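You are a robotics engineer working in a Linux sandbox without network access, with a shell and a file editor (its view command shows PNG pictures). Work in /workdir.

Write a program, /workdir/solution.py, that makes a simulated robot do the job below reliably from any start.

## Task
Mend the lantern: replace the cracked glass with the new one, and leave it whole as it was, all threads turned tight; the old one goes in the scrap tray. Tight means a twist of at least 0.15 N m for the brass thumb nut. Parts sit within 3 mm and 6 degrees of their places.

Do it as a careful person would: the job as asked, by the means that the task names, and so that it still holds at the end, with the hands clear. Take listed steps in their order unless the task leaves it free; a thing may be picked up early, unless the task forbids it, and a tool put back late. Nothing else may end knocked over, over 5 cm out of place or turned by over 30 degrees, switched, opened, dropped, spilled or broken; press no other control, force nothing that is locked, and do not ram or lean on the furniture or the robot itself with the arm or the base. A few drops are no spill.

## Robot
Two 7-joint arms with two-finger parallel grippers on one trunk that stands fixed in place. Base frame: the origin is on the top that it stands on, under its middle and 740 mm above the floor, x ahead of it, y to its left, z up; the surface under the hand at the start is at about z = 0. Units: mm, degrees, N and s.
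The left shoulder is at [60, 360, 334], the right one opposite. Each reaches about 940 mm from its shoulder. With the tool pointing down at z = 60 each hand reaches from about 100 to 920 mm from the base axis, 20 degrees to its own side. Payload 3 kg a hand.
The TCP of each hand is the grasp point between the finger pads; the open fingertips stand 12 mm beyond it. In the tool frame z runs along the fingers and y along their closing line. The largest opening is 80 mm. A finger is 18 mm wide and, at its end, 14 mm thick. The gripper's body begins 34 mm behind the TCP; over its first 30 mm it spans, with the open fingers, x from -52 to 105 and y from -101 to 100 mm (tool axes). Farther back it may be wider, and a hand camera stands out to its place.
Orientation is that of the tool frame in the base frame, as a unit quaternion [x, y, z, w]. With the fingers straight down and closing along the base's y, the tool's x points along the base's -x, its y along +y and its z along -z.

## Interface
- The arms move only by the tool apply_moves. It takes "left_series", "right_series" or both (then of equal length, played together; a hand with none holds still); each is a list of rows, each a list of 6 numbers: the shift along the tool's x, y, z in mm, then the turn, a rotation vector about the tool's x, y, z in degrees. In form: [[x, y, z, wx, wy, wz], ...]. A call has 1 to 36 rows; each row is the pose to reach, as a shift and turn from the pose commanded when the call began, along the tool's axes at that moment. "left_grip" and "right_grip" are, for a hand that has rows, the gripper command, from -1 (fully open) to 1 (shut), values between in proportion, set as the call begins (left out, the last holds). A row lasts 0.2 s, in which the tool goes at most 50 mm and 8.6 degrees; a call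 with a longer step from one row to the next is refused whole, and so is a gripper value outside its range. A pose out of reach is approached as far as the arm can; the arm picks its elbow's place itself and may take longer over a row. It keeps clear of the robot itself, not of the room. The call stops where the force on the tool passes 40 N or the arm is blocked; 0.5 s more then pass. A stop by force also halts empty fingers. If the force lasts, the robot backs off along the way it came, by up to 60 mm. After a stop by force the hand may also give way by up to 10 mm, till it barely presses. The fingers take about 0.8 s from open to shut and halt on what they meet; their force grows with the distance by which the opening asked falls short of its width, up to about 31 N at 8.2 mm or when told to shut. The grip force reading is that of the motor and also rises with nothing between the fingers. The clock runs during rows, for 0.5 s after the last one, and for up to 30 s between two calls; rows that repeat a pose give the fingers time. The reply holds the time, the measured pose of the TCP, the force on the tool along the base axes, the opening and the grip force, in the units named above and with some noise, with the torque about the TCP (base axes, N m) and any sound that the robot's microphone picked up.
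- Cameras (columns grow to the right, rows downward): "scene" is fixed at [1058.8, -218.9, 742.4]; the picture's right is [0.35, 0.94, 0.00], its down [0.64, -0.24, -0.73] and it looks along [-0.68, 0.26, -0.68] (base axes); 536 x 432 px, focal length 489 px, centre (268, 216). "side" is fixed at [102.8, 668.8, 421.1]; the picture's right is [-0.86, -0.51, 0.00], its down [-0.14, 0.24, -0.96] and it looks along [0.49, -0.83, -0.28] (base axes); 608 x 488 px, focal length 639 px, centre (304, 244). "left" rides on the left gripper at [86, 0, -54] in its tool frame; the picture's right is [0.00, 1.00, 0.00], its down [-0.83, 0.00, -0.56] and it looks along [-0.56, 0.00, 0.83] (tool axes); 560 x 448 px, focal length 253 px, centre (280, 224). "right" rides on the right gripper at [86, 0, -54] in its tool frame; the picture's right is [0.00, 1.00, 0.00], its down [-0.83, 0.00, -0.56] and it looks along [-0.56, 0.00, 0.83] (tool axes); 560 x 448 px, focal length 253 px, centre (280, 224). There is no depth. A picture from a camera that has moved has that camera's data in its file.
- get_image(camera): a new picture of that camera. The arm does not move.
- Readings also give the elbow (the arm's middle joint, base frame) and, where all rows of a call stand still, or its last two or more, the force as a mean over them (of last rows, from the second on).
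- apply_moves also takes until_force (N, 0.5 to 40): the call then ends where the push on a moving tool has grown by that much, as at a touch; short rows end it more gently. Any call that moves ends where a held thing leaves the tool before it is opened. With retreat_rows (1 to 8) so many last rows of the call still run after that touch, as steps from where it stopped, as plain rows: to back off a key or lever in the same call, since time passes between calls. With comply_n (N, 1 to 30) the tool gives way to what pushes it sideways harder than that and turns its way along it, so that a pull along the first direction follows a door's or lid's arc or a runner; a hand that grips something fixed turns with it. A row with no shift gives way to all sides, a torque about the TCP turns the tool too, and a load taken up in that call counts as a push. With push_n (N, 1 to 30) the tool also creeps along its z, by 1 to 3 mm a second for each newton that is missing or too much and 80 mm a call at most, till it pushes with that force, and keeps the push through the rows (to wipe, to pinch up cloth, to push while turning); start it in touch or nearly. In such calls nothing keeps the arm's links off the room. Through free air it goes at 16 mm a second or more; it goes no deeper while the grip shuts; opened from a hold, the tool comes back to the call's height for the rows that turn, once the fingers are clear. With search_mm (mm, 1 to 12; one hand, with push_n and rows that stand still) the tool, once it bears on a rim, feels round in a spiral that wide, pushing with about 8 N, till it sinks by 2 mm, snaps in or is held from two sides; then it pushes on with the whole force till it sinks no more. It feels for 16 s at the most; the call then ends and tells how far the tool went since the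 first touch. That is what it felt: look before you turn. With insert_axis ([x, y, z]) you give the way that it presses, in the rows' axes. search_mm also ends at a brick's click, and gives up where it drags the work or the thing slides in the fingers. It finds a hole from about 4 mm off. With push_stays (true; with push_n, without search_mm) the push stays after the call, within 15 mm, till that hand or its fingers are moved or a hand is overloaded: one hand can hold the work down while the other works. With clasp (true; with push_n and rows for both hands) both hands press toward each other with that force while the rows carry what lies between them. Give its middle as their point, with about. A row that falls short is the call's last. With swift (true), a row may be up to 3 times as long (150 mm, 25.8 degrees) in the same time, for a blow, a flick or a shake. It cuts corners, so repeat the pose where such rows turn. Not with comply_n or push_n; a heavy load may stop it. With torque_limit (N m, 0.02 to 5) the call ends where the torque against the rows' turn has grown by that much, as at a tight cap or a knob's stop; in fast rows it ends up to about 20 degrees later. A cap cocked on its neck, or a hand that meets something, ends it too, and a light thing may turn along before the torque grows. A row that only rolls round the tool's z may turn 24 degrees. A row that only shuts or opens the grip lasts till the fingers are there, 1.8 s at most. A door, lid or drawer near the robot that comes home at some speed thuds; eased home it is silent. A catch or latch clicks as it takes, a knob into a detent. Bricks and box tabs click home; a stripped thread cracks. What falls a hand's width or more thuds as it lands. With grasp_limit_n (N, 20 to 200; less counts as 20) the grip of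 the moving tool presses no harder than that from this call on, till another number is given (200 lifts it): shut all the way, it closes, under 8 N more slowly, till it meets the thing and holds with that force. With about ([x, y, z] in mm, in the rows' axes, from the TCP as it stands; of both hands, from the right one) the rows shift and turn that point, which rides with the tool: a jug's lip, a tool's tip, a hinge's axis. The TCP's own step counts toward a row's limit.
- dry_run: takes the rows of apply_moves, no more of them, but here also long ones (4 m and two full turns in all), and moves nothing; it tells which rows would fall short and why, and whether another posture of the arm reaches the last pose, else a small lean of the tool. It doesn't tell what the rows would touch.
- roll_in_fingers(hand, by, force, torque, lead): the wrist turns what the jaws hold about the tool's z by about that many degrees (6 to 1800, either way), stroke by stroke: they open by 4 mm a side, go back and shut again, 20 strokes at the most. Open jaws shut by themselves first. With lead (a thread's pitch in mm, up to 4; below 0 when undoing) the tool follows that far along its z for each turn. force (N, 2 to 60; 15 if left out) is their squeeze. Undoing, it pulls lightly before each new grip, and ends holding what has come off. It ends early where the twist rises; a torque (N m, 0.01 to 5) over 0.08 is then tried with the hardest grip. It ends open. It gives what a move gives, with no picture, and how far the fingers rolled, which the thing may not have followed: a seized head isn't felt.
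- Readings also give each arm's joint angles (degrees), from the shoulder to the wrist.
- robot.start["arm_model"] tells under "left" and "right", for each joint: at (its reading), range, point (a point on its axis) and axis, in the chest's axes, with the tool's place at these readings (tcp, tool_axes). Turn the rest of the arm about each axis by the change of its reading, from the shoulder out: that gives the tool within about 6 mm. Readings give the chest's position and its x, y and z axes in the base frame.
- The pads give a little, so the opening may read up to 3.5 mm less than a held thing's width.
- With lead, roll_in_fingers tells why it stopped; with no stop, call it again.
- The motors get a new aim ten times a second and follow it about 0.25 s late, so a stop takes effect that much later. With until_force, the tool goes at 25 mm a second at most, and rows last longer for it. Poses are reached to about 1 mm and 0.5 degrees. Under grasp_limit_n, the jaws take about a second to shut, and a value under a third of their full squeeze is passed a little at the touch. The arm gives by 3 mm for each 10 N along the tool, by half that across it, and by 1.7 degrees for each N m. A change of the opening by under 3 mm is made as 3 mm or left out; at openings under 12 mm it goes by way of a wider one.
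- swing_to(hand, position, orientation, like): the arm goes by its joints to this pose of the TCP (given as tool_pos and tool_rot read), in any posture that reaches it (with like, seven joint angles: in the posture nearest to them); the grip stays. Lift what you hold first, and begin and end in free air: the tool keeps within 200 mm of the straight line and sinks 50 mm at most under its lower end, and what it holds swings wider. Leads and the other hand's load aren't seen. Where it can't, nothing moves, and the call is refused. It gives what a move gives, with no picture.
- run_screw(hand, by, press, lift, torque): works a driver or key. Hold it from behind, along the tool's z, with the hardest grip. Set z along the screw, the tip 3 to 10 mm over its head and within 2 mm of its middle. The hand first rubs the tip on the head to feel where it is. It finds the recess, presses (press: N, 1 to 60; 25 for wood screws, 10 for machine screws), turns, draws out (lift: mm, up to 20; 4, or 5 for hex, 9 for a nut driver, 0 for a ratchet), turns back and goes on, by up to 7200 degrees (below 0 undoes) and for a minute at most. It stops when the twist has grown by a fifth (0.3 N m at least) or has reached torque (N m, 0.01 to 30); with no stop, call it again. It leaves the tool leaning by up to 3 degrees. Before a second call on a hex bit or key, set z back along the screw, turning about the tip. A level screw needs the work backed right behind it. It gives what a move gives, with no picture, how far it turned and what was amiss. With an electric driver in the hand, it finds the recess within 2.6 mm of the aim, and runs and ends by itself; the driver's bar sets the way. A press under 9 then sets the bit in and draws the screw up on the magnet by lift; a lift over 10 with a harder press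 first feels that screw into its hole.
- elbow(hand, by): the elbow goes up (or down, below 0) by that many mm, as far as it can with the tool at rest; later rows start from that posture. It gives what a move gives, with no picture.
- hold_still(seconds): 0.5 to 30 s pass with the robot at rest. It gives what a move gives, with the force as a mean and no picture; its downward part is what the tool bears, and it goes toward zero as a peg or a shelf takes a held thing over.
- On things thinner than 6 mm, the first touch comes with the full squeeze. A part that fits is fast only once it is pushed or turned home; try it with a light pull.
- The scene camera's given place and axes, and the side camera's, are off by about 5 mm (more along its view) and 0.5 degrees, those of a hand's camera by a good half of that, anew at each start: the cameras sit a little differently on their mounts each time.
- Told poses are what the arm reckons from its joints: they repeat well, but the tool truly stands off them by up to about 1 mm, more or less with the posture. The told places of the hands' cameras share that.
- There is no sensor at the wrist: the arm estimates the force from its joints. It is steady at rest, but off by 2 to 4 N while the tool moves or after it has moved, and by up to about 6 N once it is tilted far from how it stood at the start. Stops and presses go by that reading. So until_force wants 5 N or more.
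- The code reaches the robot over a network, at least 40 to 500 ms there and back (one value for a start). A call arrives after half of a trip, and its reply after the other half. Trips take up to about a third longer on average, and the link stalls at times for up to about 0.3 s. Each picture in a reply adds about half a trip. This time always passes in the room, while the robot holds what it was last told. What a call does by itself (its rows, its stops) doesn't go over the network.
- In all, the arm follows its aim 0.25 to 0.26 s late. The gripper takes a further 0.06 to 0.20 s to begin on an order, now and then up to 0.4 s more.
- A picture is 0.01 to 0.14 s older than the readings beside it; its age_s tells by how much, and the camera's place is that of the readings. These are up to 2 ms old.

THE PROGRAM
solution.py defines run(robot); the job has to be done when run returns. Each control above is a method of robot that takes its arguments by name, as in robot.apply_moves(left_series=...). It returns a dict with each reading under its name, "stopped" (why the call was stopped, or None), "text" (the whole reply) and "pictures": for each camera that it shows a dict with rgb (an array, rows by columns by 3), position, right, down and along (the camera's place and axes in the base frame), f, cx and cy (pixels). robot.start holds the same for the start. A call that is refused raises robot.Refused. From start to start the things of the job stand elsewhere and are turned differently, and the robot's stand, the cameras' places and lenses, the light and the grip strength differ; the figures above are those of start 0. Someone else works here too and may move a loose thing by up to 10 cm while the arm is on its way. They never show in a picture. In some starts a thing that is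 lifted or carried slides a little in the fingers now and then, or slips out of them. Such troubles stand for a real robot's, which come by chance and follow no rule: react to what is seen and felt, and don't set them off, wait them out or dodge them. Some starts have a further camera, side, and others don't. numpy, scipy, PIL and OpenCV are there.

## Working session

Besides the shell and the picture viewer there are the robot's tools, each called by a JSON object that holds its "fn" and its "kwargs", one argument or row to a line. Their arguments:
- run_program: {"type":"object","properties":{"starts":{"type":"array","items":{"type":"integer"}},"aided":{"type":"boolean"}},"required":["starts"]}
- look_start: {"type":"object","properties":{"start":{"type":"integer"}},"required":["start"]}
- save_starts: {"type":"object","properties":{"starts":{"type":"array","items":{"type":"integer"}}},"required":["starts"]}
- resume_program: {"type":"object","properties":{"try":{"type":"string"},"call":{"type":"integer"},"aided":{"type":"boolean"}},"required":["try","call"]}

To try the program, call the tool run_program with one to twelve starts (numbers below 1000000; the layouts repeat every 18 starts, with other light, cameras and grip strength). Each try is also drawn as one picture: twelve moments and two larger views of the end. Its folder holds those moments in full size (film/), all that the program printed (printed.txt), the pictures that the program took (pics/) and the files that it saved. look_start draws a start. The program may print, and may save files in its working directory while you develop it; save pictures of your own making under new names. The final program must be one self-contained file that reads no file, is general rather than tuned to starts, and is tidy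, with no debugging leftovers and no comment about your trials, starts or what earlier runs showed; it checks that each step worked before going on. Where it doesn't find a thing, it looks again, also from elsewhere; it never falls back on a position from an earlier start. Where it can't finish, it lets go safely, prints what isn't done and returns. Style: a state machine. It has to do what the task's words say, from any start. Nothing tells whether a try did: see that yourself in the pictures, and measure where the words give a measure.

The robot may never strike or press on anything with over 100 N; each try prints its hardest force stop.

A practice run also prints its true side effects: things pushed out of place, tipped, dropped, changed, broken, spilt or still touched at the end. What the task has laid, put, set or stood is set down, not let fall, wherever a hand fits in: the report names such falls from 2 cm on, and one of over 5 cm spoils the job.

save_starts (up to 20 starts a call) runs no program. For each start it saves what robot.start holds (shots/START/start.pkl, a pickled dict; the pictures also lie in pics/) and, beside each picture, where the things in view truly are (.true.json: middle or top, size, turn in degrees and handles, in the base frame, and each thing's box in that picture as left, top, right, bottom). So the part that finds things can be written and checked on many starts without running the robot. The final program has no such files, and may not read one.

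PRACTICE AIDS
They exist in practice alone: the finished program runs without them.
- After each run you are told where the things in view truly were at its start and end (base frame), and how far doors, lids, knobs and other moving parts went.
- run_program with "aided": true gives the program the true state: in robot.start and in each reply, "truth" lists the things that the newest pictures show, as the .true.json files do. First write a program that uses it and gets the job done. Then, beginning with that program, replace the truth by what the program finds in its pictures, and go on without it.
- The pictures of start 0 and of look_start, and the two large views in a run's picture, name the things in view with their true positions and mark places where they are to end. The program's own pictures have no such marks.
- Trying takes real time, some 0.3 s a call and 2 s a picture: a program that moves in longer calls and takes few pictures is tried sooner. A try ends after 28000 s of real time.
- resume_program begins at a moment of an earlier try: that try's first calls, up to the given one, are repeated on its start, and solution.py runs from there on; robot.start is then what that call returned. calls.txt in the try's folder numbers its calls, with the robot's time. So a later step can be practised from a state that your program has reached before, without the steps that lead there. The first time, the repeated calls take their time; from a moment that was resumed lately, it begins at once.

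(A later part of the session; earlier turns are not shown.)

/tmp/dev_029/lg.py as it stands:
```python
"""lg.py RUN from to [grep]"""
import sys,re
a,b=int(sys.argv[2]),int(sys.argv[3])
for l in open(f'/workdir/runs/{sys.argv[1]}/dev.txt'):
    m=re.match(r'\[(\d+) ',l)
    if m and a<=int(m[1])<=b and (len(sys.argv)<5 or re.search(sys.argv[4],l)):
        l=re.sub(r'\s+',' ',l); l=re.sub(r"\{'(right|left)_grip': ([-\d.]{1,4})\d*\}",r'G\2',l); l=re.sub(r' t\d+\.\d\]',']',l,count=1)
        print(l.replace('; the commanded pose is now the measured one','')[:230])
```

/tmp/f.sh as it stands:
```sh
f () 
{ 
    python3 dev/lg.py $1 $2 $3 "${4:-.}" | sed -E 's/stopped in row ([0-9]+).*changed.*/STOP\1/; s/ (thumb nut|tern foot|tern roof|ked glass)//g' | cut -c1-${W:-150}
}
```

```bash
cd /workdir; sed -n 330,700p dev/p5_job.py; cat dev/p9_dev.py dev/x6.py
```

```text
        if tipping:
            part.lose(place)
        else:
            self.measure(arm, part)

    def put_aside(self, part):
        """Stands the load on a free spot: one that the other arm can work at too, if that has to take it on."""
        arm = self.holder(part)
        arms = self.arms if arm is not self.main or (part is self.old and not arm.serves(self.tray.place)) else [arm]
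        blocks = self.blocks() + [post(self.tray.place, 55.0, TRAY_FLOOR + GLASS_H)]
        for_roof = self.free_spots(self.roof, arms, blocks)[:1] if self.roof.where is Where.LANTERN else []

        def clear(hand, pose, slim=False):
            discs = np.concatenate([hand.discs(stop, part.opening, slim=slim) for stop in (pose, pose.backed(80))])
            return hand.spans(pose) and hand.spans(pose.backed(80), 15.0) and lift_needed(discs, blocks, 10 if slim else 20) < 0
        choices = []
        spots = self.free_spots(part, arms, blocks + [post(spot, ROOF_R + 10, 5.0) for spot in for_roof])
        for slim, place in product((False, True), spots[self.setbacks:]):
            facing = self.holding_at(arm, place, 0.0).shifted(-place)
            poses = [Pose.upright(place, yaw) * facing for yaw in self.yaws_at(arm, place)]
            upright = [Pose.downward(place + part.grip * UP, pose.yaw) for pose in poses]
            if all(sum(clear(hand, pose) for pose in upright) > 2 for hand in arms):
                choices += [[pose.raised(25.0), pose, pose.backed(80)] for pose in poses if clear(arm, pose, slim)][:9:4]
            if len(choices) > 20:
                break
        self.set_down(arm, at_height((self.go(arm, choices)[1] * part.held).place, 0), Where.TABLE)

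    def scrap(self, part):
        arm = self.holder(part)
        for _ in range(3):
            place = at_height(self.tray.place, TRAY_FLOOR)
            poses = [self.holding_at(arm, place, yaw) for yaw in self.yaws_at(arm, place)]
            self.go(arm, self.clear_choices(arm, poses, arm.WIDE, TRAY_H + 15, self.blocks()))
            if not self.find_tray([self.view(arm.side)], place, 130.0):
                raise OutOfSight("the tray is not where it was")
            if length(self.tray.place[:2] - place[:2]) < 15:
                return self.set_down(arm, at_height(self.tray.place, TRAY_FLOOR), Where.TRAY)
        raise Trouble("the tray does not stay put")

    # ------------------------------------------------------------------ fitting parts into the lantern

    def check_load(self, arm, view):
        self.measure_load(arm, view)
        if arm.load.askew:
            raise Trouble(f"the {arm.load.name} has slid in the fingers")

    def seat(self, arm, yaw, over, tolerance):
        """Lowers the load onto its seat from a height over it; where it catches on a rim, feels for the way in."""
        part = arm.load
        place = self.lantern(part.seat)
        arm.settle(self.holding_at(arm, place + over * UP, yaw))
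        if self.lower(arm, place[2]) > tolerance:
            arm.play([arm.aim] * 2, push_n=6.0, search_mm=3.5)
        self.measure_load(arm, self.view(arm.side))
        carried = arm.pose * part.held
        if abs(self.underside(arm) - place[2]) > tolerance or length(carried.place - place) > 5.0 or carried.tilt > 5.0:
            part.askew = True
            arm.feel(place[2] + over - self.underside(arm), 4.0, 12.0)
            raise Trouble(f"the {part.name} does not go into its place")
        self.let_go(arm, Where.LANTERN)

    def seat_glass(self, part):
        arm, over = self.main, CANDLE_TOP + 18 - FOOT_H
        poses = [self.holding_at(arm, self.lantern(part.seat), yaw) for yaw in self.between_rods(arm)]
        yaw = self.go(arm, [[pose.raised(over), pose.raised(-spare)] for spare in (10, 0) for pose in poses])[0].yaw
        view = self.view(arm.side)
        self.check_load(arm, view)
        if self.measure_lantern(view) > 6.0:
            raise Trouble("the lantern has moved")
        self.seat(arm, yaw, over, 3.0)

    def seat_roof(self, part):
        arm, over = self.main, ROD_TOP + 8 - COLLAR_TOP
        poses = [self.seat_of(part).turned(end * UP) * part.held.inverse() for end in (0, 180)]
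        pose = self.go(arm, [[pose.raised(over + 15), pose] for pose in poses])[0]
        end = 180.0 * (abs(wrap((pose * part.held).yaw - self.lantern.yaw)) > 90)
        collar = ROD_OFFSET * abs(heading(pose.yaw) @ heading(self.lantern.yaw))
        if self.try_go(arm, [[pose.shifted((ahead - collar) * heading(pose.yaw) + 10 * UP)] for ahead in (84, 72)]):
            if self.measure_lantern(self.view(arm.side)) > 6.0:
                raise Trouble("the lantern has moved")
            self.go(arm, [[pose]])
        self.check_load(arm, self.view(arm.side))
        self.seat(arm, (self.seat_of(part).turned(end * UP) * part.held.inverse()).yaw, over, 2.5)

    # ------------------------------------------------------------------ the nuts

    def over_rod(self, nut, yaw, rise=0.0):
        return Pose.downward(at_height(self.lantern(nut.seat), self.STROKE_HEIGHT + rise), yaw)

    def go_over_rod(self, nut, opening=None):
        """Takes the hand high over a nut's rod, and gives the least and greatest yaw that it can roll to lower down.

        The camera stays on the outside: so the hand's body passes beside the chimney's ring.  The hand comes and
        goes at the least yaw.  After a trouble, it asks for room to spare.
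        """
        arm, middle = self.main, float(bearing(self.lantern.place - self.lantern(nut.seat)))
        yaws = [yaw for yaw in middle + np.arange(-self.STROKE, self.STROKE + 1, 5) if arm.spans(self.over_rod(nut, yaw))]
        ranges = [(low, high) for low in yaws[::2] for high in yaws[::-2] if high - low >= 25]
        ranges.sort(key=lambda ends: ends[0] - ends[1])
        choices, spare = [], 4.0 * (self.setbacks % 3)
        for low, high in ranges:
            sweep = np.linspace(low - spare, high + spare, 5)
            stops = [(low, 60.0), (low, 44.0)] + [(yaw, 28.0) for yaw in sweep] + [(yaw, 0.0) for yaw in sweep[::-1]]
            choices.append([self.over_rod(nut, *stop) for stop in stops])
        return ranges[choices.index(self.go(arm, choices, opening))]

    def roll_and_view(self, yaw):
        arm = self.main
        arm.play(arm.rolled(yaw) + arm.rolled(yaw)[-1:])
        return self.view(arm.side)

    def centre_on(self, nut, yaw):
        """Measures a nut on its rod while the open hand rolls to a yaw."""
        first = self.view(self.main.side)
        if abs(self.turn_about(nut, first)) > 8.0:
            raise Trouble("the lantern has turned")
        result = fit([first, self.roll_and_view(yaw)], NUT, self.pose_of(nut), UPRIGHT, 6.0)
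        if not result.good:
            raise Trouble("the nut is not on its rod")
        nut.seat[2] = np.clip(result.pose.place[2], NUT_SEAT, THREAD_TOP)
        shift = at_height(result.pose.place - self.lantern(nut.seat), 0)
        self.lantern = self.lantern.shifted(shift)
        if length(shift) > 5.0:
            raise Trouble("the lantern has moved")

    def reach_round(self, nut, tighten):
        """Brings the open fingers down round a nut; gives the yaws at which strokes begin and end."""
        arm = self.main
        low, high = self.go_over_rod(nut, self.STROKE_OPENING + 6)
        if self.measure_lantern(self.view(arm.side)) > 5.0:
            low, high = self.go_over_rod(nut)
        begin, end = (high, low) if tighten else (low, high)
        arm.settle(self.over_rod(nut, low, 25.0))
        self.centre_on(nut, high)
        arm.settle(self.over_rod(nut, begin, 14.0))
        if arm.feel(-14.0, 3.0, 7.0):
            raise Trouble("the hand met something on its way down to the nut")
        return begin, end

    def pinch(self, nut, poses=()):
        """Shuts the fingers on a nut, and goes on through the poses."""
        arm = self.main
        arm.play([arm.aim] + list(poses), 0.0)
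        if not nut.fits(arm.opening):
            raise Trouble("the fingers missed the nut")

    def roll_back(self, begin):
        arm = self.main
        arm.play([arm.aim] + arm.rolled(begin), self.STROKE_OPENING)

    def regrip(self, nut, begin):
        """Opens, rolls back, and centres the hand on the nut again."""
        arm = self.main
        arm.grip(self.STROKE_OPENING)
        self.centre_on(nut, begin)
        arm.settle(self.over_rod(nut, begin))

    def comes_off(self):
        """Pulls lightly at the nut in the fingers: they rise only with a nut that is free."""
        arm, start = self.main, self.main.aim
        height = arm.pose.place[2]
        arm.move(start.raised(2.5))
        if arm.pose.place[2] - height > 1.4:
            return True
        arm.move(start)
        return False

    def loosen(self, nut, begin, end):
        """The first strokes, made slowly: quick ones would take the whole lantern along.  A hard spot gets a short push."""
        arm, undone = self.main, 0.0
        for _ in range(8):
            self.pinch(nut)
            if arm.play(arm.rolled(end, 3.5), torque_limit=self.UNDOING_TWIST):
                arm.play(arm.rolled(arm.aim.yaw + min(wrap(end - arm.aim.yaw), 14.0), 3.5))
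            else:
                undone += end - begin
            along = self.turn_about(nut, self.view(arm.side))
            if along > 6.0:
                arm.play(arm.rolled(arm.aim.yaw - along, 3.5))
                self.turn_about(nut, self.view(arm.side))
                raise Trouble("the lantern turns along with the nut")
            self.roll_back(begin)
            if undone > 60.0:
                return
        raise Trouble("the nut does not loosen")

    def unscrew(self, nut):
        arm = self.main
        begin, end = self.reach_round(nut, tighten=False)
        if nut.seat[2] > THREAD_TOP - 2.0:  # one that has fallen back on may bind, till it has been turned in a little
            self.roll_back(end)
            self.pinch(nut, arm.rolled(begin, 8.0))
        self.loosen(nut, begin, end)
        for _ in range(16):
            self.pinch(nut, arm.rolled(end))
            for _ in range(int(270 / abs(end - begin))):
                self.roll_back(begin)
                self.pinch(nut, arm.rolled(end))
            grip = arm.pose
            if nut.seat[2] > THREAD_TOP - 2.0 and self.comes_off():
                return self.take(arm, nut, self.seat_of(nut).shifted(arm.pose.place - grip.place))
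            self.regrip(nut, begin)
        raise Trouble("the nut does not come off")

    def set_nut(self, nut):
        arm = self.main
        nut.seat[2] = THREAD_TOP
        low, high = self.go_over_rod(nut)
        if self.measure_lantern(self.view(arm.side)) > 5.0:
            low, high = self.go_over_rod(nut)
        arm.settle(self.holding_at(arm, at_height(self.lantern(nut.seat), ROD_TOP + 20), low))
        views = [self.roll_and_view(high), self.roll_and_view(low)]
        self.check_load(arm, views[1])
        tip = fit(views, ROD_TIP, Pose.upright(at_height(self.lantern(nut.seat), 0)), STANDING, 4.0)
        if not tip.good:
            raise Trouble("the rod's tip is not to be seen")
        self.lantern = self.lantern.shifted(at_height(tip.pose.place - self.lantern(nut.seat), 0))
        self.seat(arm, low, ROD_TOP + 3 - THREAD_TOP, 2.0)

    def screw_in(self, nut, end):
        """One stroke inward.  Where the twist rises, gives the nut a last turn, lets go, and tells the twist it bore.

        The hand backs off a little after a stop, which eases the nut: so the last turn is made without a limit.
        """
        arm = self.main
        self.pinch(nut)
        if not arm.play(arm.rolled(end, 8.0), torque_limit=self.SEATING_TWIST):
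            return None
        if wrap(arm.aim.yaw - end) < self.LAST_TURN:
            return 0.0
        arm.play(arm.rolled(arm.aim.yaw - self.LAST_TURN, 2.5))
        twist = arm.reading("wrist_torque")[2]
        arm.grip(self.STROKE_OPENING)
        return twist - arm.reading("wrist_torque")[2]

    def tighten(self, nut):
        arm = self.main
        begin, end = self.reach_round(nut, tighten=True)
        twists = [0.0]
        for _ in range(int(1500 / abs(end - begin))):
            twist = self.screw_in(nut, end)
            for _ in range(int(270 / abs(end - begin)) if nut.seat[2] > NUT_SEAT + 1.5 else 0):
                if twist is None:
                    self.roll_back(begin)
                    twist = self.screw_in(nut, end)
            twists.append(twist or 0.0)
            firm = twists[-1] >= self.TIGHT_TWIST or min(twists[-2:]) >= 0.75 * self.TIGHT_TWIST
            if not firm or nut.seat[2] >= NUT_SEAT + 1.0:
                self.regrip(nut, begin)
            if firm and nut.seat[2] < NUT_SEAT + 1.0:
                nut.seat[2], nut.tight = NUT_SEAT, True
                self.turn_about(nut, self.view(arm.side))
                for yaw, rise in ((arm.aim.yaw, 25.0), (end, 25.0), (end, 60.0)):
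                    arm.move(self.over_rod(nut, yaw, rise), 12.0)
                return
        raise Trouble("the nut does not get tight")

    # ------------------------------------------------------------------ ending

    def inspect(self, _):
        """Takes the hand up and away, and sees that the lantern is whole."""
        views = self.overview(self.main, self.lantern.place)
        if not views or not self.refit_lantern(views, 130.0):
            raise Trouble("the lantern does not look whole")
        self.inspected = True

    def ways_out(self, arm):
        """Poses to which a hand can withdraw: straight up or back, or else aslant toward more room, coming upright."""
        goal = (arm.aim.raised if arm.load else arm.aim.backed)(float(np.clip(self.lift_for(arm, arm.aim), 10.0, 150.0)))
        aslant = [pose.shifted(by * heading(direction)) for by in (40, 80) for direction in range(0, 360, 45)
                  for pose in (Pose.downward(goal.place, goal.yaw), goal)]
        aslant = sorted(filter(arm.spans, aslant), key=lambda pose: self.lift_for(arm, pose))
        cornered = self.setbacks > 1 and aslant and self.lift_for(arm, aslant[0]) < 0
        return aslant[:1] * bool(cornered) + [goal] + aslant + [arm.aim.raised(10.0)]

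    def recover(self):
        """Takes stock after a trouble, and lifts the hands out of it."""
        for part in self.parts:
            if part.where is Where.ASTRAY:
                part.lose(part.middle(part.pose))
        for arm in self.arms:
            if arm.parked:
                continue
            try:
                arm.aim = arm.pose
                if not arm.load and arm.opening < 70:
                    arm.grip(arm.opening + 10)
                for goal in self.ways_out(arm):
                    way = line(arm.aim, goal, 30.0)
                    if arm.reaches(way) == len(way):
                        arm.feel_to(goal, 5.0, 15.0)
                        break
            except Trouble as trouble:
                print(f"RECOVER: {trouble}")

    def give_up(self):
        """Sets down what the hands hold, on a free spot or else where they are, and tells what is not done."""
        for arm in self.arms:
            try:
                if arm.load:
                    self.put_aside(arm.load)
            except Trouble:
                self.recover()
            try:
                if arm.load:
                    self.lower(arm, 0.0)
                    self.let_go(arm, Where.ASTRAY)
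                if not arm.parked:
                    arm.feel(100.0, 5.0, 15.0)
            except Trouble as trouble:
                print(f"GIVE UP: {trouble}")
        left = [f"the {part.name} is not {'tight' if part in self.nuts else 'in its place'}" for part in self.parts_left()]
        print("Not done: " + ("; ".join(left) or "the last look at the lantern") + ".")


def run(robot):
    Job(robot).run()


# ===== development wrapper (never part of the final program)
import pickle, time as _time, traceback
np.set_printoptions(precision=1, suppress=True, linewidth=250)
_LOG = open('dev.txt', 'w'); _J = [None]; _N = [0]; _VIEWS = []
def log(*a):
    j = _J[0]; print(f"[{_N[0]} t{j.readings['time_s'] if j else 0}]", *a, file=_LOG, flush=True)
def truth(*names):
    t = _J[0].readings.get('truth') or []
    return ' | '.join(f"{x['name'][-9:]} {x.get('centre')} y{x.get('yaw')} t{x.get('tilt')}" for x in t if any(n in x['name'] for n in names))
def sway(h, r):
    a = [a for a in _J[0].arms if a.side == h][0]; P = Pose(r[h+'_tool_pos'], Rotation.from_quat(r[h+'_tool_rot']).as_matrix())
    return (np.array(r[h+'_elbow']) - a.shoulder) @ unit(np.cross(a.wrist(P) - a.shoulder, UP))
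class _R:
    def __init__(s, r): s.r = r; s.start = r.start; s.Refused = r.Refused; s.dry = s.drops = 0; s.rng = np.random.default_rng(int(r.start['pictures']['scene']['rgb'].sum()) if 'scene' in r.start.get('pictures', {}) else 1)
    def dropping(s, k):
        j = _J[0]; h = 'left' if 'left_series' in k else 'right'; arm = [a for a in j.arms if a.side == h][0]; rows = k[h+'_series']
        if not arm.load or len(k) > 1 or len(rows) < 5 or s.drops >= MAXDROPS or not re.search(DROPWHAT, arm.load.name): return None
        if s.rng.random() > (DROP / 3 if arm.load.name == 'nut' else DROP) or j.lantern.place[1] > 200: return None
        n = int(s.rng.integers(1, len(rows))); s.drops += 1
        s.r.apply_moves(**{h+'_series': rows[:n]}); s.r.apply_moves(**{h+'_series': [[0.0]*6]*3, h+'_grip': 1 - (arm.load.span + 9) / 40})
        s.r.apply_moves(**{h+'_series': [[0.0]*6]*3 + [[0, 0, -25.0, 0, 0, 0]]})
        r = s.r.apply_moves(**{h+'_series': [[0.0]*6], h+'_grip': 1.0}); _N[0] += 3
        log('PRINT INJECTED DROP', arm.load.name, r[h+'_tool_pos']); r['stopped'] = 'the held thing left the tool'; return r
    def __getattr__(s, name):
        def f(**k):
            if name == 'dry_run': s.dry += 1
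            try: r = s.dropping(k) if name == 'apply_moves' and DROP else None; r = r or getattr(s.r, name)(**k)
            except s.r.Refused as e:
                _N[0] += 1; log('REFUSED', name, e); raise
            _N[0] += 1
            if name == 'dry_run': s.text = r['text']
            if name == 'get_image' and 'truth' in r: _J[0].readings['truth'] = r['truth']
            if name in ('apply_moves', 'swing_to', 'elbow'):
                h = k.get('hand') or ('left' if 'left_series' in k else 'right')
                P = Pose(r[h+'_tool_pos'], Rotation.from_quat(r[h+'_tool_rot']).as_matrix())
                o = {a: b for a, b in k.items() if 'series' not in a and name != 'swing_to'}
                log('   ', h[0], len(k.get(h+'_series', [])), o or '', P.place, f"y{P.yaw:.1f} tilt{180-P.tilt:.1f} e{sway(h, r):.0f} F{r[h+'_contact_force']} Tz{r[h+'_wrist_torque'][2]} w{r[h+'_grip_width']} g{r[h+'_grasp_force']}", r['stopped'] or '', [l for l in r['text'].split('\n') if 'sound' in l.lower() or 'heard' in l.lower() or 'out of reach' in l] or '')
            return r
        return f
_fit = fit
def best_fit(views, shape, poses, freedom, reach=8.0):
    R = [_fit(views, shape, p, freedom, reach) for p in poses]; k = max(range(len(R)), key=lambda i: (R[i].good, R[i].support))
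    log('  best_fit', k, 'of', len(R)); return fit(views, shape, poses[k], freedom, reach)
def fit(views, shape, pose, freedom, reach=8.0, camera=None):
    r = _fit(views, shape, pose, freedom, reach, camera)
    name = [k for k, v in globals().items() if v is shape and k.isupper()] or ['LANTERN']
    log('  fit', name[0], [getattr(v, 'n', -1) for v in views], r.pose.place, f"y{r.pose.yaw:.1f} t{r.pose.tilt:.1f} d{r.pose.place-pose.place} s{r.support:.2f}", 'ok' if r.good else 'BAD', camera.mount if camera else '',
        truth({'NUT': 'nut', 'NUT_UNDERSIDE': 'nut', 'ROOF': 'roof', 'ROOF_RIM': 'roof', 'GLASS': 'glass', 'LANTERN': 'foot', 'ROD_TIP': 'foot'}.get(name[0], '?')))
    return r
_reaches = Arm.reaches
def reaches(self, poses):
    n = _reaches(self, poses)
    if n < len(poses):
        m = re.search(r'\(row \d+: (.*?);', self.robot.text); p = poses[n]
        log('   dry', self.side[0], f"{n}/{len(poses)} at {p.place.round()} y{wrap(p.yaw):.0f} roll{self.roll(p):.0f} to {poses[-1].place.round()} y{wrap(poses[-1].yaw):.0f}", m and m[1].replace('the arm would meet', ''))
    return n
Arm.reaches = reaches
_guesses = Workplace.guesses
def guesses(self, part, views, *a, **k):
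    r = _guesses(self, part, views, *a, **k)
    log('  guesses', part.name, [v.n for v in views], [f"{part.middle(p)} t{p.tilt:.0f} s{v:.2f}" for p, v in r], truth(part.name.split()[-1])); return r
Workplace.guesses = guesses
_note = Workplace.note
def note(self, part, pose):
    _note(self, part, pose); log('PRINT noted', part.name, part.where.name, part.middle(part.pose), f'tilt {part.pose.tilt:.0f} axis {bearing(part.pose.axes[:, 2]):.0f}', truth(part.name.split()[-1]))
Workplace.note = note
_view = Workplace.view
def view(self, name):
    v = _view(self, name); v.n = len(_VIEWS)
    _VIEWS.append(dict(n=v.n, call=_N[0], cam=name, jpg=cv2.imencode('.png', v.rgb.astype('u1'))[1], told=(v.told.place, v.told.axes), f=v.focal, c=v.centre, mount=v.camera.mount.copy(), wood=v.camera.wood, limbs=v.limbs,
                       tool=v.tool and (v.tool.place, v.tool.axes), opening=v.opening, load=v.load, truth=self.readings.get('truth'), state=getattr(self, 'now', None)))
    return v
Workplace.view = view
_next = Job.next_state
def next_state(self):
    s, p = _next(self); self.now = (s.name, p and p.name)
    log('STATE', s.name, p and p.name, 'dry', self.robot.dry, f'real {_time.time()-self.t0:.0f} cpu {_time.process_time():.0f}')
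    snap = {k: v for k, v in self.__dict__.items() if k not in ('robot', 'readings')}
    try:
        for a in self.arms: a.robot = a.readings = None
        _SNAPS[_N[0]] = _dump(snap)
    finally:
        for a in self.arms: a.robot, a.readings = self.robot, self.readings
    if STOP_AT and s.name == STOP_AT: return State.DONE, None
    return s, p
Job.next_state = next_state
_SNAPS = {}
_screw = Job.screw_in
def screw_in(self, *a):
    t = _screw(self, *a)
    if t is not None: log('TWIST', round(float(t), 2))
    return t
Job.screw_in = screw_in
def _dump(o):
    import io
    class P(pickle.Pickler):
        def persistent_id(s, x):
            for k, v in globals().items():
                if v is x and (isinstance(x, (type, Shape, Body)) or callable(x)) and getattr(x, '__module__', __name__) == __name__ and not k.startswith('_'): return k
    b = io.BytesIO(); P(b).dump(o); return b.getvalue()
def _load(b):
    import io
    class U(pickle.Unpickler):
        def persistent_load(s, k): return globals()[k]
    return U(io.BytesIO(b)).load()
_print = print
def print(*a, **k):
    if 'file' not in k: log('PRINT', *a)
    _print(*a, **k)
def run(robot):
    r = _R(robot)
    if RESUME:
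        _N[0] = RESUME[0]; j = Job.__new__(Job); j.__dict__.update(_load(RESUME[1]))
        j.robot, j.readings = r, dict(robot.start)
        for a in j.arms: a.robot, a.readings = r, j.readings
    else: j = Job(r)
    j.t0 = _time.time(); _J[0] = j
    try:
        if 'experiment' in globals(): experiment(j)
        else: j.run()
    except Exception:
        log(traceback.format_exc()); _print(traceback.format_exc()[-600:])
    finally:
        pickle.dump(_VIEWS, open('views.pkl', 'wb')); pickle.dump(_SNAPS, open('snaps.pkl', 'wb'))

def experiment(j):
    """drops the first nut back on its rod, twice; then tests the elbow control"""
    take, st = Job.take, dict(n=0)
    def t(self, arm, part, pose):
        was = part.where
        take(self, arm, part, pose)
        if part in self.nuts and was is Where.LANTERN and st['n'] < 3:
            st['n'] += 1
            arm.move(arm.aim.raised(10.0 * st['n'])); arm.load = None; arm.grip(32.0); arm.play([arm.aim] * 3); part.lose(arm.pose.place)
            log('PRINT INJECTED DROP on rod'); raise Trouble('the nut left the fingers')
    Job.take = t
    j.run()
```

```bash
cd /workdir; cat dev/f.sh; cat dev/sh.py; ls runs | tail -30; python3 dev/sh.py 031_start6 | cut -c1-200 | head -90
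```

```text
f () { python3 /workdir/dev/lg.py $1 $2 $3 "${4:-.}" | sed -E 's/stopped in row ([0-9]+).*changed.*/STOP\1/; s/ (thumb nut|tern foot|tern roof|ked glass)//g' | cut -c1-${W:-150}; }
"""sh.py RUN [pattern] : condensed log"""
import sys,re,glob
for d in sorted(glob.glob(f'/workdir/runs/{sys.argv[1]}*'),key=lambda d:int(d.split('start')[-1])):
    L=open(d+'/dev.txt').read().split('\n'); print('==',d.split('/')[-1])
    out=[]
    for l in L:
        m=re.match(r'\[(\d+) t([\d.]+)\] (STATE|PRINT|REFUSED) (.*)',l)
        if m and m[3]=='STATE': out.append(f"{m[4].split(' dry')[0].replace(' None','').lower().replace('cracked glass','old').replace('new glass','new').replace('put_aside','aside').replace('pick_up','pick').replace(' ',':')}@{m[1]}")
        elif m: out.append(f"\n !{m[1]} {re.sub(r'  +',' ',m[4].replace('INJECTED DROP','INJ').replace('the ',''))[:70]} |")
        elif 'Error' in l: out.append('\n   '+l[:200])
    print('  ',' '.join(out),L[-2][:14])
029_start2
029_start3
029_start4
029_start5
029_start6
029_start7
030_start10
030_start11
030_start13
030_start151
030_start16
030_start2
030_start205
030_start3
030_start5
030_start6
030_start7
030_start8
031_start13
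031_start151
031_start205
031_start210
031_start211
031_start212
031_start213
031_start214
031_start215
031_start223
031_start6
031_start7
== 031_start6
   survey@0 unscrew:nut@24 
 !154 INJ on rod | 
 !154 UNSCREW: nut left fingers | search:nut@157 
 !166 noted nut LANTERN [422.3 6. 142.8] tilt 0 axis 0 thumb nut [499.0, -74 | unscrew:nut@166 
 !206 INJ on rod | 
 !206 UNSCREW: nut left fingers | search:nut@209 
 !218 noted nut ASTRAY [419.5 10. 143.4] tilt 34 axis 112 thumb nut [499.0,  | pick:nut@218 aside:nut@230 search:nut@238 
 !256 noted nut TABLE [582.5 99.8 6. ] tilt 0 axis 0 thumb nut [499.0, -74.0 | unscrew:nut@256 
 !403 INJ on rod | 
 !403 UNSCREW: nut left fingers | search:nut@406 
 !415 noted nut ASTRAY [500.3 -68.7 137.3] tilt 13 axis -94 thumb nut [500.0 | pick:nut@415 
 !426 PICK_UP: nut left fingers | search:nut@429 
 !444 noted nut ASTRAY [500.5 -70.1 139.1] tilt 69 axis -2 thumb nut [501.0, | pick:nut@444 
 !444 PICK_UP: right arm finds no way | search:nut@446 
 !455 noted nut ASTRAY [501.9 -68.9 140. ] tilt 22 axis -161 thumb nut [501. | pick:nut@455 aside:nut@470 
 !473 PUT_ASIDE: nut left fingers | search:nut@476 
 !477 PARK: left arm did not get there: out of reach | 
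 !478 PARK: left arm did not get there: out of reach | 
 !479 PARK: left arm did not get there: out of reach | 
 !480 PARK: left arm did not get there: out of reach | 
 !481 PARK: left arm did not get there: out of reach | 
 !482 PARK: left arm did not get there: out of reach | 
 !483 PARK: left arm did not get there: out of reach | 
 !484 PARK: left arm did not get there: out of reach | 
 !485 PARK: left arm did not get there: out of reach | 
 !486 PARK: left arm did not get there: out of reach | 
 !487 PARK: left arm did not get there: out of reach | 
 !488 PARK: left arm did not get there: out of reach | 
 !577 noted nut TABLE [190.2 59.8 6. ] tilt 0 axis 0 thumb nut [190.0, 59.0, | pick:roof@577 aside:roof@590 pick:old@599 scrap:old@613 pick:new@623 seat_glass:new@637 pick:roof@648 seat_roof:roof@660 
 !1203 The lantern is mended, and cracked glass is in tray. | [1203 t1675.8]
```

```bash
cd /workdir; cat dev/vw.py dev/sn.py dev/ed.py dev/lint.py; for r in runs/031_*; do echo $r $(grep -c "by': 300" $r/dev.txt) $(grep -o ' e-\?[0-9]* ' $r/dev.txt | tr -d 'e -' | sort -n | tail -1); done
```

```text
import sys,pickle,glob; sys.path.insert(0,'/workdir/dev')
from mont import *
exec(''.join(open(f).read() for f in sorted(glob.glob('/workdir/dev/p[0-8]_*.py'))))
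np.set_printoptions(precision=1,suppress=True,linewidth=200)
def views(run): return pickle.load(open(f'/workdir/runs/{run}/views.pkl','rb'))
def mkv(d):
    cam=Camera(); cam.mount=d['mount']; cam.wood=d['wood']; cam.calibrated=bool(np.any(d['mount']))
    a=d['told'][1]; pic=dict(rgb=cv2.imdecode(d['jpg'],1),right=a[:,0],down=a[:,1],along=a[:,2],position=d['told'][0],f=d['f'],cx=d['c'][0]+.5,cy=d['c'][1]+.5)
    v=View(pic,cam,d['limbs'],d['tool'] and Pose(*d['tool']),d['opening'],d.get('load',())); v.d=d; return v
def tr(d,name): return [x for x in d['truth'] or [] if x['name']==name]
def draw(v,shape=None,pose=None,k=2,reach=2.0,box=None):
    im=cv2.resize((v.rgb*(0.6+0.4*v.map('open')[...,None])).astype('u1'),None,fx=k,fy=k,interpolation=cv2.INTER_CUBIC)
    if shape:
        e=find_edges(v,shape,pose,None,reach)
        if e:
            P=v.project(pose(e[0])); ok=e[3]&(abs(((P-e[1])*e[2]).sum(-1))<e[4])
            for p,q,o,f in zip(P,e[1],ok,e[3]):
                cv2.circle(im,tuple(((p+.5)*k).astype(int)),1,(0,255,0) if o else (255,0,0) if f else (0,0,255),-1)
    return im if box is None else im[box[1]*k:box[3]*k,box[0]*k:box[2]*k]
import sys; sys.path.insert(0,"/workdir/dev")
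from vw import *
import io
def snap(run,call):
    class U(pickle.Unpickler):
        def persistent_load(s,k): return globals()[k]
    j=Job.__new__(Job); j.__dict__.update(U(io.BytesIO(pickle.load(open(f'/workdir/runs/{run}/snaps.pkl','rb'))[call])).load()); return j
class Stop(Exception): pass
def offline(j):
    """dry runs always succeed; the first move raises Stop(path)"""
    for a in j.arms:
        a.reaches=lambda poses:len(poses)
        def play(poses,*x,a=a,**k): raise Stop(a.side,poses)
        a.play=play; a.park=lambda p,a=a:setattr(a,'parked',p)
def sub(p,a,b):
    p='/workdir/dev/'+{'0':'p0_head','1':'p1_view','2':'p2_find','3':'p3_arm','4':'p4_place','5':'p5_job','9':'p9_dev'}[p]+'.py'
    s=open(p).read(); assert s.count(a)==1,(p,a,s.count(a)); open(p,'w').write(s.replace(a,b))
def func(p,name,new):
    """replace a def (method or function) by new text"""
    import re
    p='/workdir/dev/'+{'0':'p0_head','1':'p1_view','2':'p2_find','3':'p3_arm','4':'p4_place','5':'p5_job','9':'p9_dev'}[p]+'.py'
    L=open(p).read().split('\n'); I=[i for i,l in enumerate(L) if re.match(r'\s*def '+name+r'\(',l)]; assert len(I)==1,(name,I)
    i=I[0]; ind=len(L[i])-len(L[i].lstrip()); k=i+1
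    while k<len(L) and (not L[k].strip() or len(L[k])-len(L[k].lstrip())>ind): k+=1
    while not L[k-1].strip(): k-=1
    if new.strip(): L[i:k]=new.strip('\n').split('\n')
    else: L[i:k+1]=[]
    open(p,'w').write('\n'.join(L))
"""crude lint of solution (final build): undefined globals, unused globals/methods, unknown attributes"""
import ast,builtins,symtable,glob,re
src=''.join(open(f).read() for f in sorted(glob.glob('/workdir/dev/p[0-8]_*.py')))
top=symtable.symtable(src,'s','exec'); G={s.get_name() for s in top.get_symbols() if s.is_assigned() or s.is_imported() or s.is_namespace()}
def walk(t):
    for s in t.get_symbols():
        if s.is_global() and s.is_referenced() and s.get_name() not in G and not hasattr(builtins,s.get_name()): print('UNDEFINED',s.get_name(),'in',t.get_name())
        if t.get_type()=='function' and s.is_local() and not s.is_referenced() and not s.get_name().startswith(('_','.')) and s.get_name()!='self' and not any(s.get_name() in [x.get_name() for x in c.get_symbols()] for c in allc(t)): print('unused local',s.get_name(),'in',t.get_name())
    for c in t.get_children(): walk(c)
def allc(t):
    for c in t.get_children():
        yield c; yield from allc(c)
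walk(top)
for g in G:
    if len(re.findall(r'\b'+g+r'\b',src))<2: print('unused global',g)
tree=ast.parse(src); defs=set(); used=set()
for n in ast.walk(tree):
    if isinstance(n,ast.ClassDef):
        for b in n.body:
            if isinstance(b,ast.FunctionDef): defs.add(b.name)
            if isinstance(b,ast.Assign):
                for t in ast.walk(b):
                    if isinstance(t,ast.Name) and isinstance(t.ctx,ast.Store): defs.add(t.id)
    if isinstance(n,ast.Attribute):
        (defs if isinstance(n.ctx,ast.Store) else used).add(n.attr)
own=set()
for n in ast.walk(tree):
    if isinstance(n,ast.Attribute) and isinstance(n.value,ast.Name) and n.value.id in('self','arm','part','nut','view','other','pose','State','Where','Pose'): own.add(n.attr)
print('unknown attrs',sorted(own-defs)); print('unused attrs',sorted(d for d in defs-used if not d.startswith('__') and f'"{d}"' not in src))
print('long lines',[i+1 for i,l in enumerate(src.split('\n')) if len(l)>130])
runs/031_start13 2 141
runs/031_start151 5 154
runs/031_start205 2 149
runs/031_start210 4 163
runs/031_start211 1 193
runs/031_start212 3 183
runs/031_start213 1 127
runs/031_start214 1 134
runs/031_start215 4 147
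runs/031_start223 0 107
runs/031_start6 0 108
runs/031_start7 8 206
```

```bash
cd /workdir; . dev/f.sh; W=170 f 031_start6 466 492 'r [0-9]|l [0-9]|PRINT|STATE'; for r in 211 7 151; do grep -B1 "by': 300" runs/031_start$r/dev.txt | cut -c1-150 | head -12; done; grep -i "stopped in\|force" runs/031_start151/dev.txt | grep -v "until_force\|torque_limit" | cut -c1-220 | head
```

```text
[466] l 2 [500.8 -68.6 150.5] y-200.2 tilt21.9 e-108 F[1.3, 0.0, -0.4] Tz0.16 w44.0 g0.1 
[467] l 2 [502.1 -69.3 150.3] y-200.2 tilt21.7 e-108 F[1.3, 0.8, -1.6] Tz0.21 w44.0 g0.0 
[468] l 1 G1.0 [502. -69.2 150.1] y-200.2 tilt21.7 e-108 F[1.4, 0.9, -1.5] Tz0.2 w25.0 g36.1 
[469] l 6 {'until_force': 12.0} [502.5 -68.6 173.5] y-200.2 tilt21.7 e-105 F[-1.4, -0.2, -3.6] Tz0.18 w25.0 g34.5 
[470] STATE PUT_ASIDE nut dry 41 real 752 cpu 14 
[472] l 36 [332.9 -87.7 116.2] y-50.6 tilt20.8 e-10 F[-0.2, -2.2, 0.2] Tz0.27 w24.9 g34.8 
[473] l 20 [199.9 38.1 44.4] y30.0 tilt20.6 e41 F[0.2, -3.3, -1.2] Tz0.28 w11.3 g34.9 
[473] PRINT PUT_ASIDE: the nut left the fingers 
[474] l 1 G0.46 [199.9 38.1 44.4] y30.0 tilt20.6 e41 F[0.2, -3.3, -0.6] Tz0.29 w21.3 g0.1 
[476] l 3 {'until_force': 15.0} [198. 35.6 53.7] y29.9 tilt20.6 e40 F[-0.4, -1.0, -1.5] Tz0.33 w21.3 g0.0 
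[476] STATE SEARCH nut dry 43 real 773 cpu 17 
[477] l 11 [198. 35.6 111.8] y30.0 tilt20.5 e24 F[-0.5, 0.0, -0.7] Tz0.03 w21.3 g0.0 ['left hand out of reach, approached as far as the arm can: row 2 (row 2: joint 1, 7 
[477] PRINT PARK: the left arm did not get there: out of reach 
[478] l 9 [198.2 34.7 112. ] y30.0 tilt20.6 e24 F[0.0, 1.6, -0.5] Tz0.07 w21.3 g0.1 ['left hand out of reach, approached as far as the arm can: row 1 (row 1: joint 1, 7 a
[478] PRINT PARK: the left arm did not get there: out of reach 
[479] l 9 [198.1 34.5 112.9] y30.0 tilt20.6 e23 F[-0.6, 0.5, 0.0] Tz0.14 w21.3 g0.1 ['left hand out of reach, approached as far as the arm can: row 1 (row 1: joint 1, 7 a
[479] PRINT PARK: the left arm did not get there: out of reach 
[480] l 9 [198.3 33.6 113.8] y30.0 tilt20.6 e23 F[-0.4, -0.4, -2.3] Tz0.26 w21.3 g0.0 ['left hand out of reach, approached as far as the arm can: row 1 (row 1: joint 1, 7
[480] PRINT PARK: the left arm did not get there: out of reach 
[481] l 9 [199.4 33.6 113.6] y30.0 tilt20.6 e23 F[-1.2, -0.1, -1.3] Tz0.21 w21.3 g0.0 ['left hand out of reach, approached as far as the arm can: row 1 (row 1: joint 1, 7
[481] PRINT PARK: the left arm did not get there: out of reach 
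[482] l 9 [199.7 32.5 114.4] y30.3 tilt20.8 e21 F[0.1, -0.4, -0.4] Tz0.2 w21.3 g0.1 ['left hand out of reach, approached as far as the arm can: row 1 (row 1: joint 1, 7 a
[482] PRINT PARK: the left arm did not get there: out of reach 
[483] l 9 [199.5 32.3 115. ] y30.3 tilt20.8 e21 F[-2.0, -1.0, -1.3] Tz0.17 w21.3 g0.1 ['left hand out of reach, approached as far as the arm can: row 1 (row 1: joint 1, 7
[483] PRINT PARK: the left arm did not get there: out of reach 
[484] l 9 [199.4 31. 116. ] y30.3 tilt20.8 e21 F[-0.9, 0.7, -1.0] Tz0.09 w21.3 g0.0 ['left hand out of reach, approached as far as the arm can: row 1 (row 1: joint 1, 7 a
[484] PRINT PARK: the left arm did not get there: out of reach 
[485] l 9 [199.5 31.1 115.9] y30.3 tilt20.8 e21 F[-0.9, 0.8, -1.0] Tz0.09 w21.3 g0.0 ['left hand out of reach, approached as far as the arm can: row 1 (row 1: joint 1, 7 
[485] PRINT PARK: the left arm did not get there: out of reach 
[486] l 9 [200.7 30.2 117. ] y30.3 tilt20.8 e21 F[-0.7, 0.5, -1.6] Tz0.16 w21.3 g0.1 ['left hand out of reach, approached as far as the arm can: row 1 (row 1: joint 1, 7 
[486] PRINT PARK: the left arm did not get there: out of reach 
[487] l 9 [200.7 30.1 117.5] y30.3 tilt20.9 e21 F[-1.1, -0.3, -1.6] Tz0.19 w21.3 g0.0 ['left hand out of reach, approached as far as the arm can: row 1 (row 1: joint 1, 7
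[487] PRINT PARK: the left arm did not get there: out of reach 
[488] l 9 [200.7 29.4 117.8] y30.3 tilt20.8 e20 F[-1.2, -0.6, -1.4] Tz0.15 w21.3 g0.1 ['left hand out of reach, approached as far as the arm can: row 1 (row 1: joint 1, 7
[488] PRINT PARK: the left arm did not get there: out of reach 
[489] dry l 1/29 at [193. 21. 125.] y23 roll92 to [ -6. -85. 450.] y-98 joint 1, 7 at its end (1 is at the shoulder) 
[490] dry l 1/29 at [187. 35. 125.] y23 roll92 to [ -6. -85. 450.] y-98 joint 1, 7 at its end (1 is at the shoulder) 
[491] dry l 0/33 at [201. 29. 128.] y30 roll97 to [ -6. -85. 450.] y-98 joint 1, 7 at its end (1 is at the shoulder) 
[492] dry l 1/33 at [204. 26. 125.] y25 roll92 to [ -6. -85. 450.] y-98 joint 1, 7 at its end (1 is at the shoulder) 
[936 t1588.1]     r 14 {'right_grip': -1.0} [369.  -20.1 449.5] y-47.0 tilt0.1 e-193 F[-0.4, 0.9, 0.5] Tz0.13 w79.9 g0.0  
[937 t1592.7]     r 0 {'hand': 'right', 'by': 300.0} [369.1 -20.1 449.7] y-47.0 tilt0.1 e-78 F[-0.3, 0.6, 0.4] Tz-0.05 w79.9 g0.0  ['right hand out of
[583 t424.8] STATE PUT_ASIDE nut dry 316 real 581 cpu 13
[584 t424.8]     r 0 {'hand': 'right', 'by': 300.0} [285.7 364.3 170.1] y-97.1 tilt0.0 e45 F[1.0, -0.4, -1.1] Tz-0.01 w22.5 g41.0  ['right hand out of
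--
[721 t608.0] STATE PUT_ASIDE nut dry 318 real 819 cpu 16
[722 t608.0]     r 0 {'hand': 'right', 'by': 300.0} [212.7 276.9 170.3] y83.8 tilt0.2 e99 F[1.2, -0.4, -0.5] Tz-0.09 w22.5 g41.2  ['right hand out of 
--
[771 t691.9]     r 19  [367.7 260.3 122.1] y39.9 tilt0.6 e114 F[0.7, 0.1, -1.1] Tz0.07 w55.2 g40.8  
[772 t698.0]     r 0 {'hand': 'right', 'by': 300.0} [367.1 260.4 121.5] y39.9 tilt0.6 e7 F[0.8, -0.6, -0.5] Tz0.0 w55.2 g40.9  ['right hand out of rea
--
[1107 t896.3]     r 17 {'right_grip': -1.0} [270.6 189.9 180.2] y-221.0 tilt0.2 e117 F[1.6, -0.7, -0.1] Tz0.11 w80.0 g0.0  
[1108 t901.9]     r 0 {'hand': 'right', 'by': 300.0} [270.5 189.9 180.2] y-221.0 tilt0.3 e37 F[2.1, 0.8, 1.1] Tz-0.01 w80.0 g0.1  ['right hand out of 
--
[484 t797.9] STATE PUT_ASIDE nut dry 83 real 902 cpu 10
[485 t797.9]     r 0 {'hand': 'right', 'by': 300.0} [208.3 278.3 170.5] y80.6 tilt0.2 e97 F[-0.4, -1.0, 0.3] Tz0.06 w22.6 g30.9  ['right hand out of r
--
[862 t1348.8] STATE SET_NUT nut dry 282 real 1578 cpu 30
[863 t1348.8]     r 0 {'hand': 'right', 'by': 300.0} [200.  -54.1  31.8] y29.5 tilt0.4 e-63 F[1.2, 0.7, 0.2] Tz-0.11 w24.0 g31.3  ['right hand out of 
--
[1065 t1716.4] STATE SEARCH nut dry 286 real 2027 cpu 32
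[1066 t1716.4]     r 0 {'hand': 'right', 'by': 300.0} [270.7 -90.7  25.5] y76.2 tilt0.3 e-102 F[0.7, -1.4, -0.3] Tz-0.04 w54.4 g0.0  ['right hand out 
[1068 t1717.9]     r 21 {'right_grip': -1.0} [338.8  -3.7 449.9] y52.0 tilt0.2 e-154 F[1.8, 0.2, -0.1] Tz-0.03 w80.0 g0.1  
[1069 t1724.1]     r 0 {'hand': 'right', 'by': 300.0} [338.7  -3.7 449.7] y52.0 tilt0.2 e-36 F[0.6, 1.4, 1.6] Tz-0.03 w80.0 g0.0  ['right hand out of 
--
[1084 t1748.2]     r 20 {'right_grip': -1.0} [241.9 -11.9 274.1] y-27.1 tilt0.1 e-119 F[-0.3, 1.2, -0.2] Tz-0.18 w80.0 g0.1  
```

```bash
cd /workdir; . dev/f.sh; W=150 f 031_start6 493 580 '\] [rl] [0-9]|PRINT|STATE'; grep -n "40\.\|hardest" runs/031_start151/printed.txt | head; grep -i "stopped" runs/031_start151/calls.txt | head -3; awk '/F\[/' runs/031_start151/dev.txt | grep -i "40 N\|passed\|blocked" | cut -c1-260 | head
```

```text
[577] PRINT noted nut TABLE [190.2 59.8 6. ] tilt 0 axis 0 [190.0, 59.0, 6.0] y-36.0 t0 | [583.0, 99.0, 6.0] y-111.0 t0 
[577] STATE PICK_UP roof dry 119 real 846 cpu 20 
[777 t1197.3]     r 6 {'until_force': 7.0} [149.3  89.2 115.7] y-5.0 tilt0.3 e44 F[-0.9, -1.9, -1.4] Tz0.01 w54.4 g30.8 stopped in row 5 (right hand): the force on the tool passed its limit at 40 N (the readings are from after the stop); the commanded pose is 
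```

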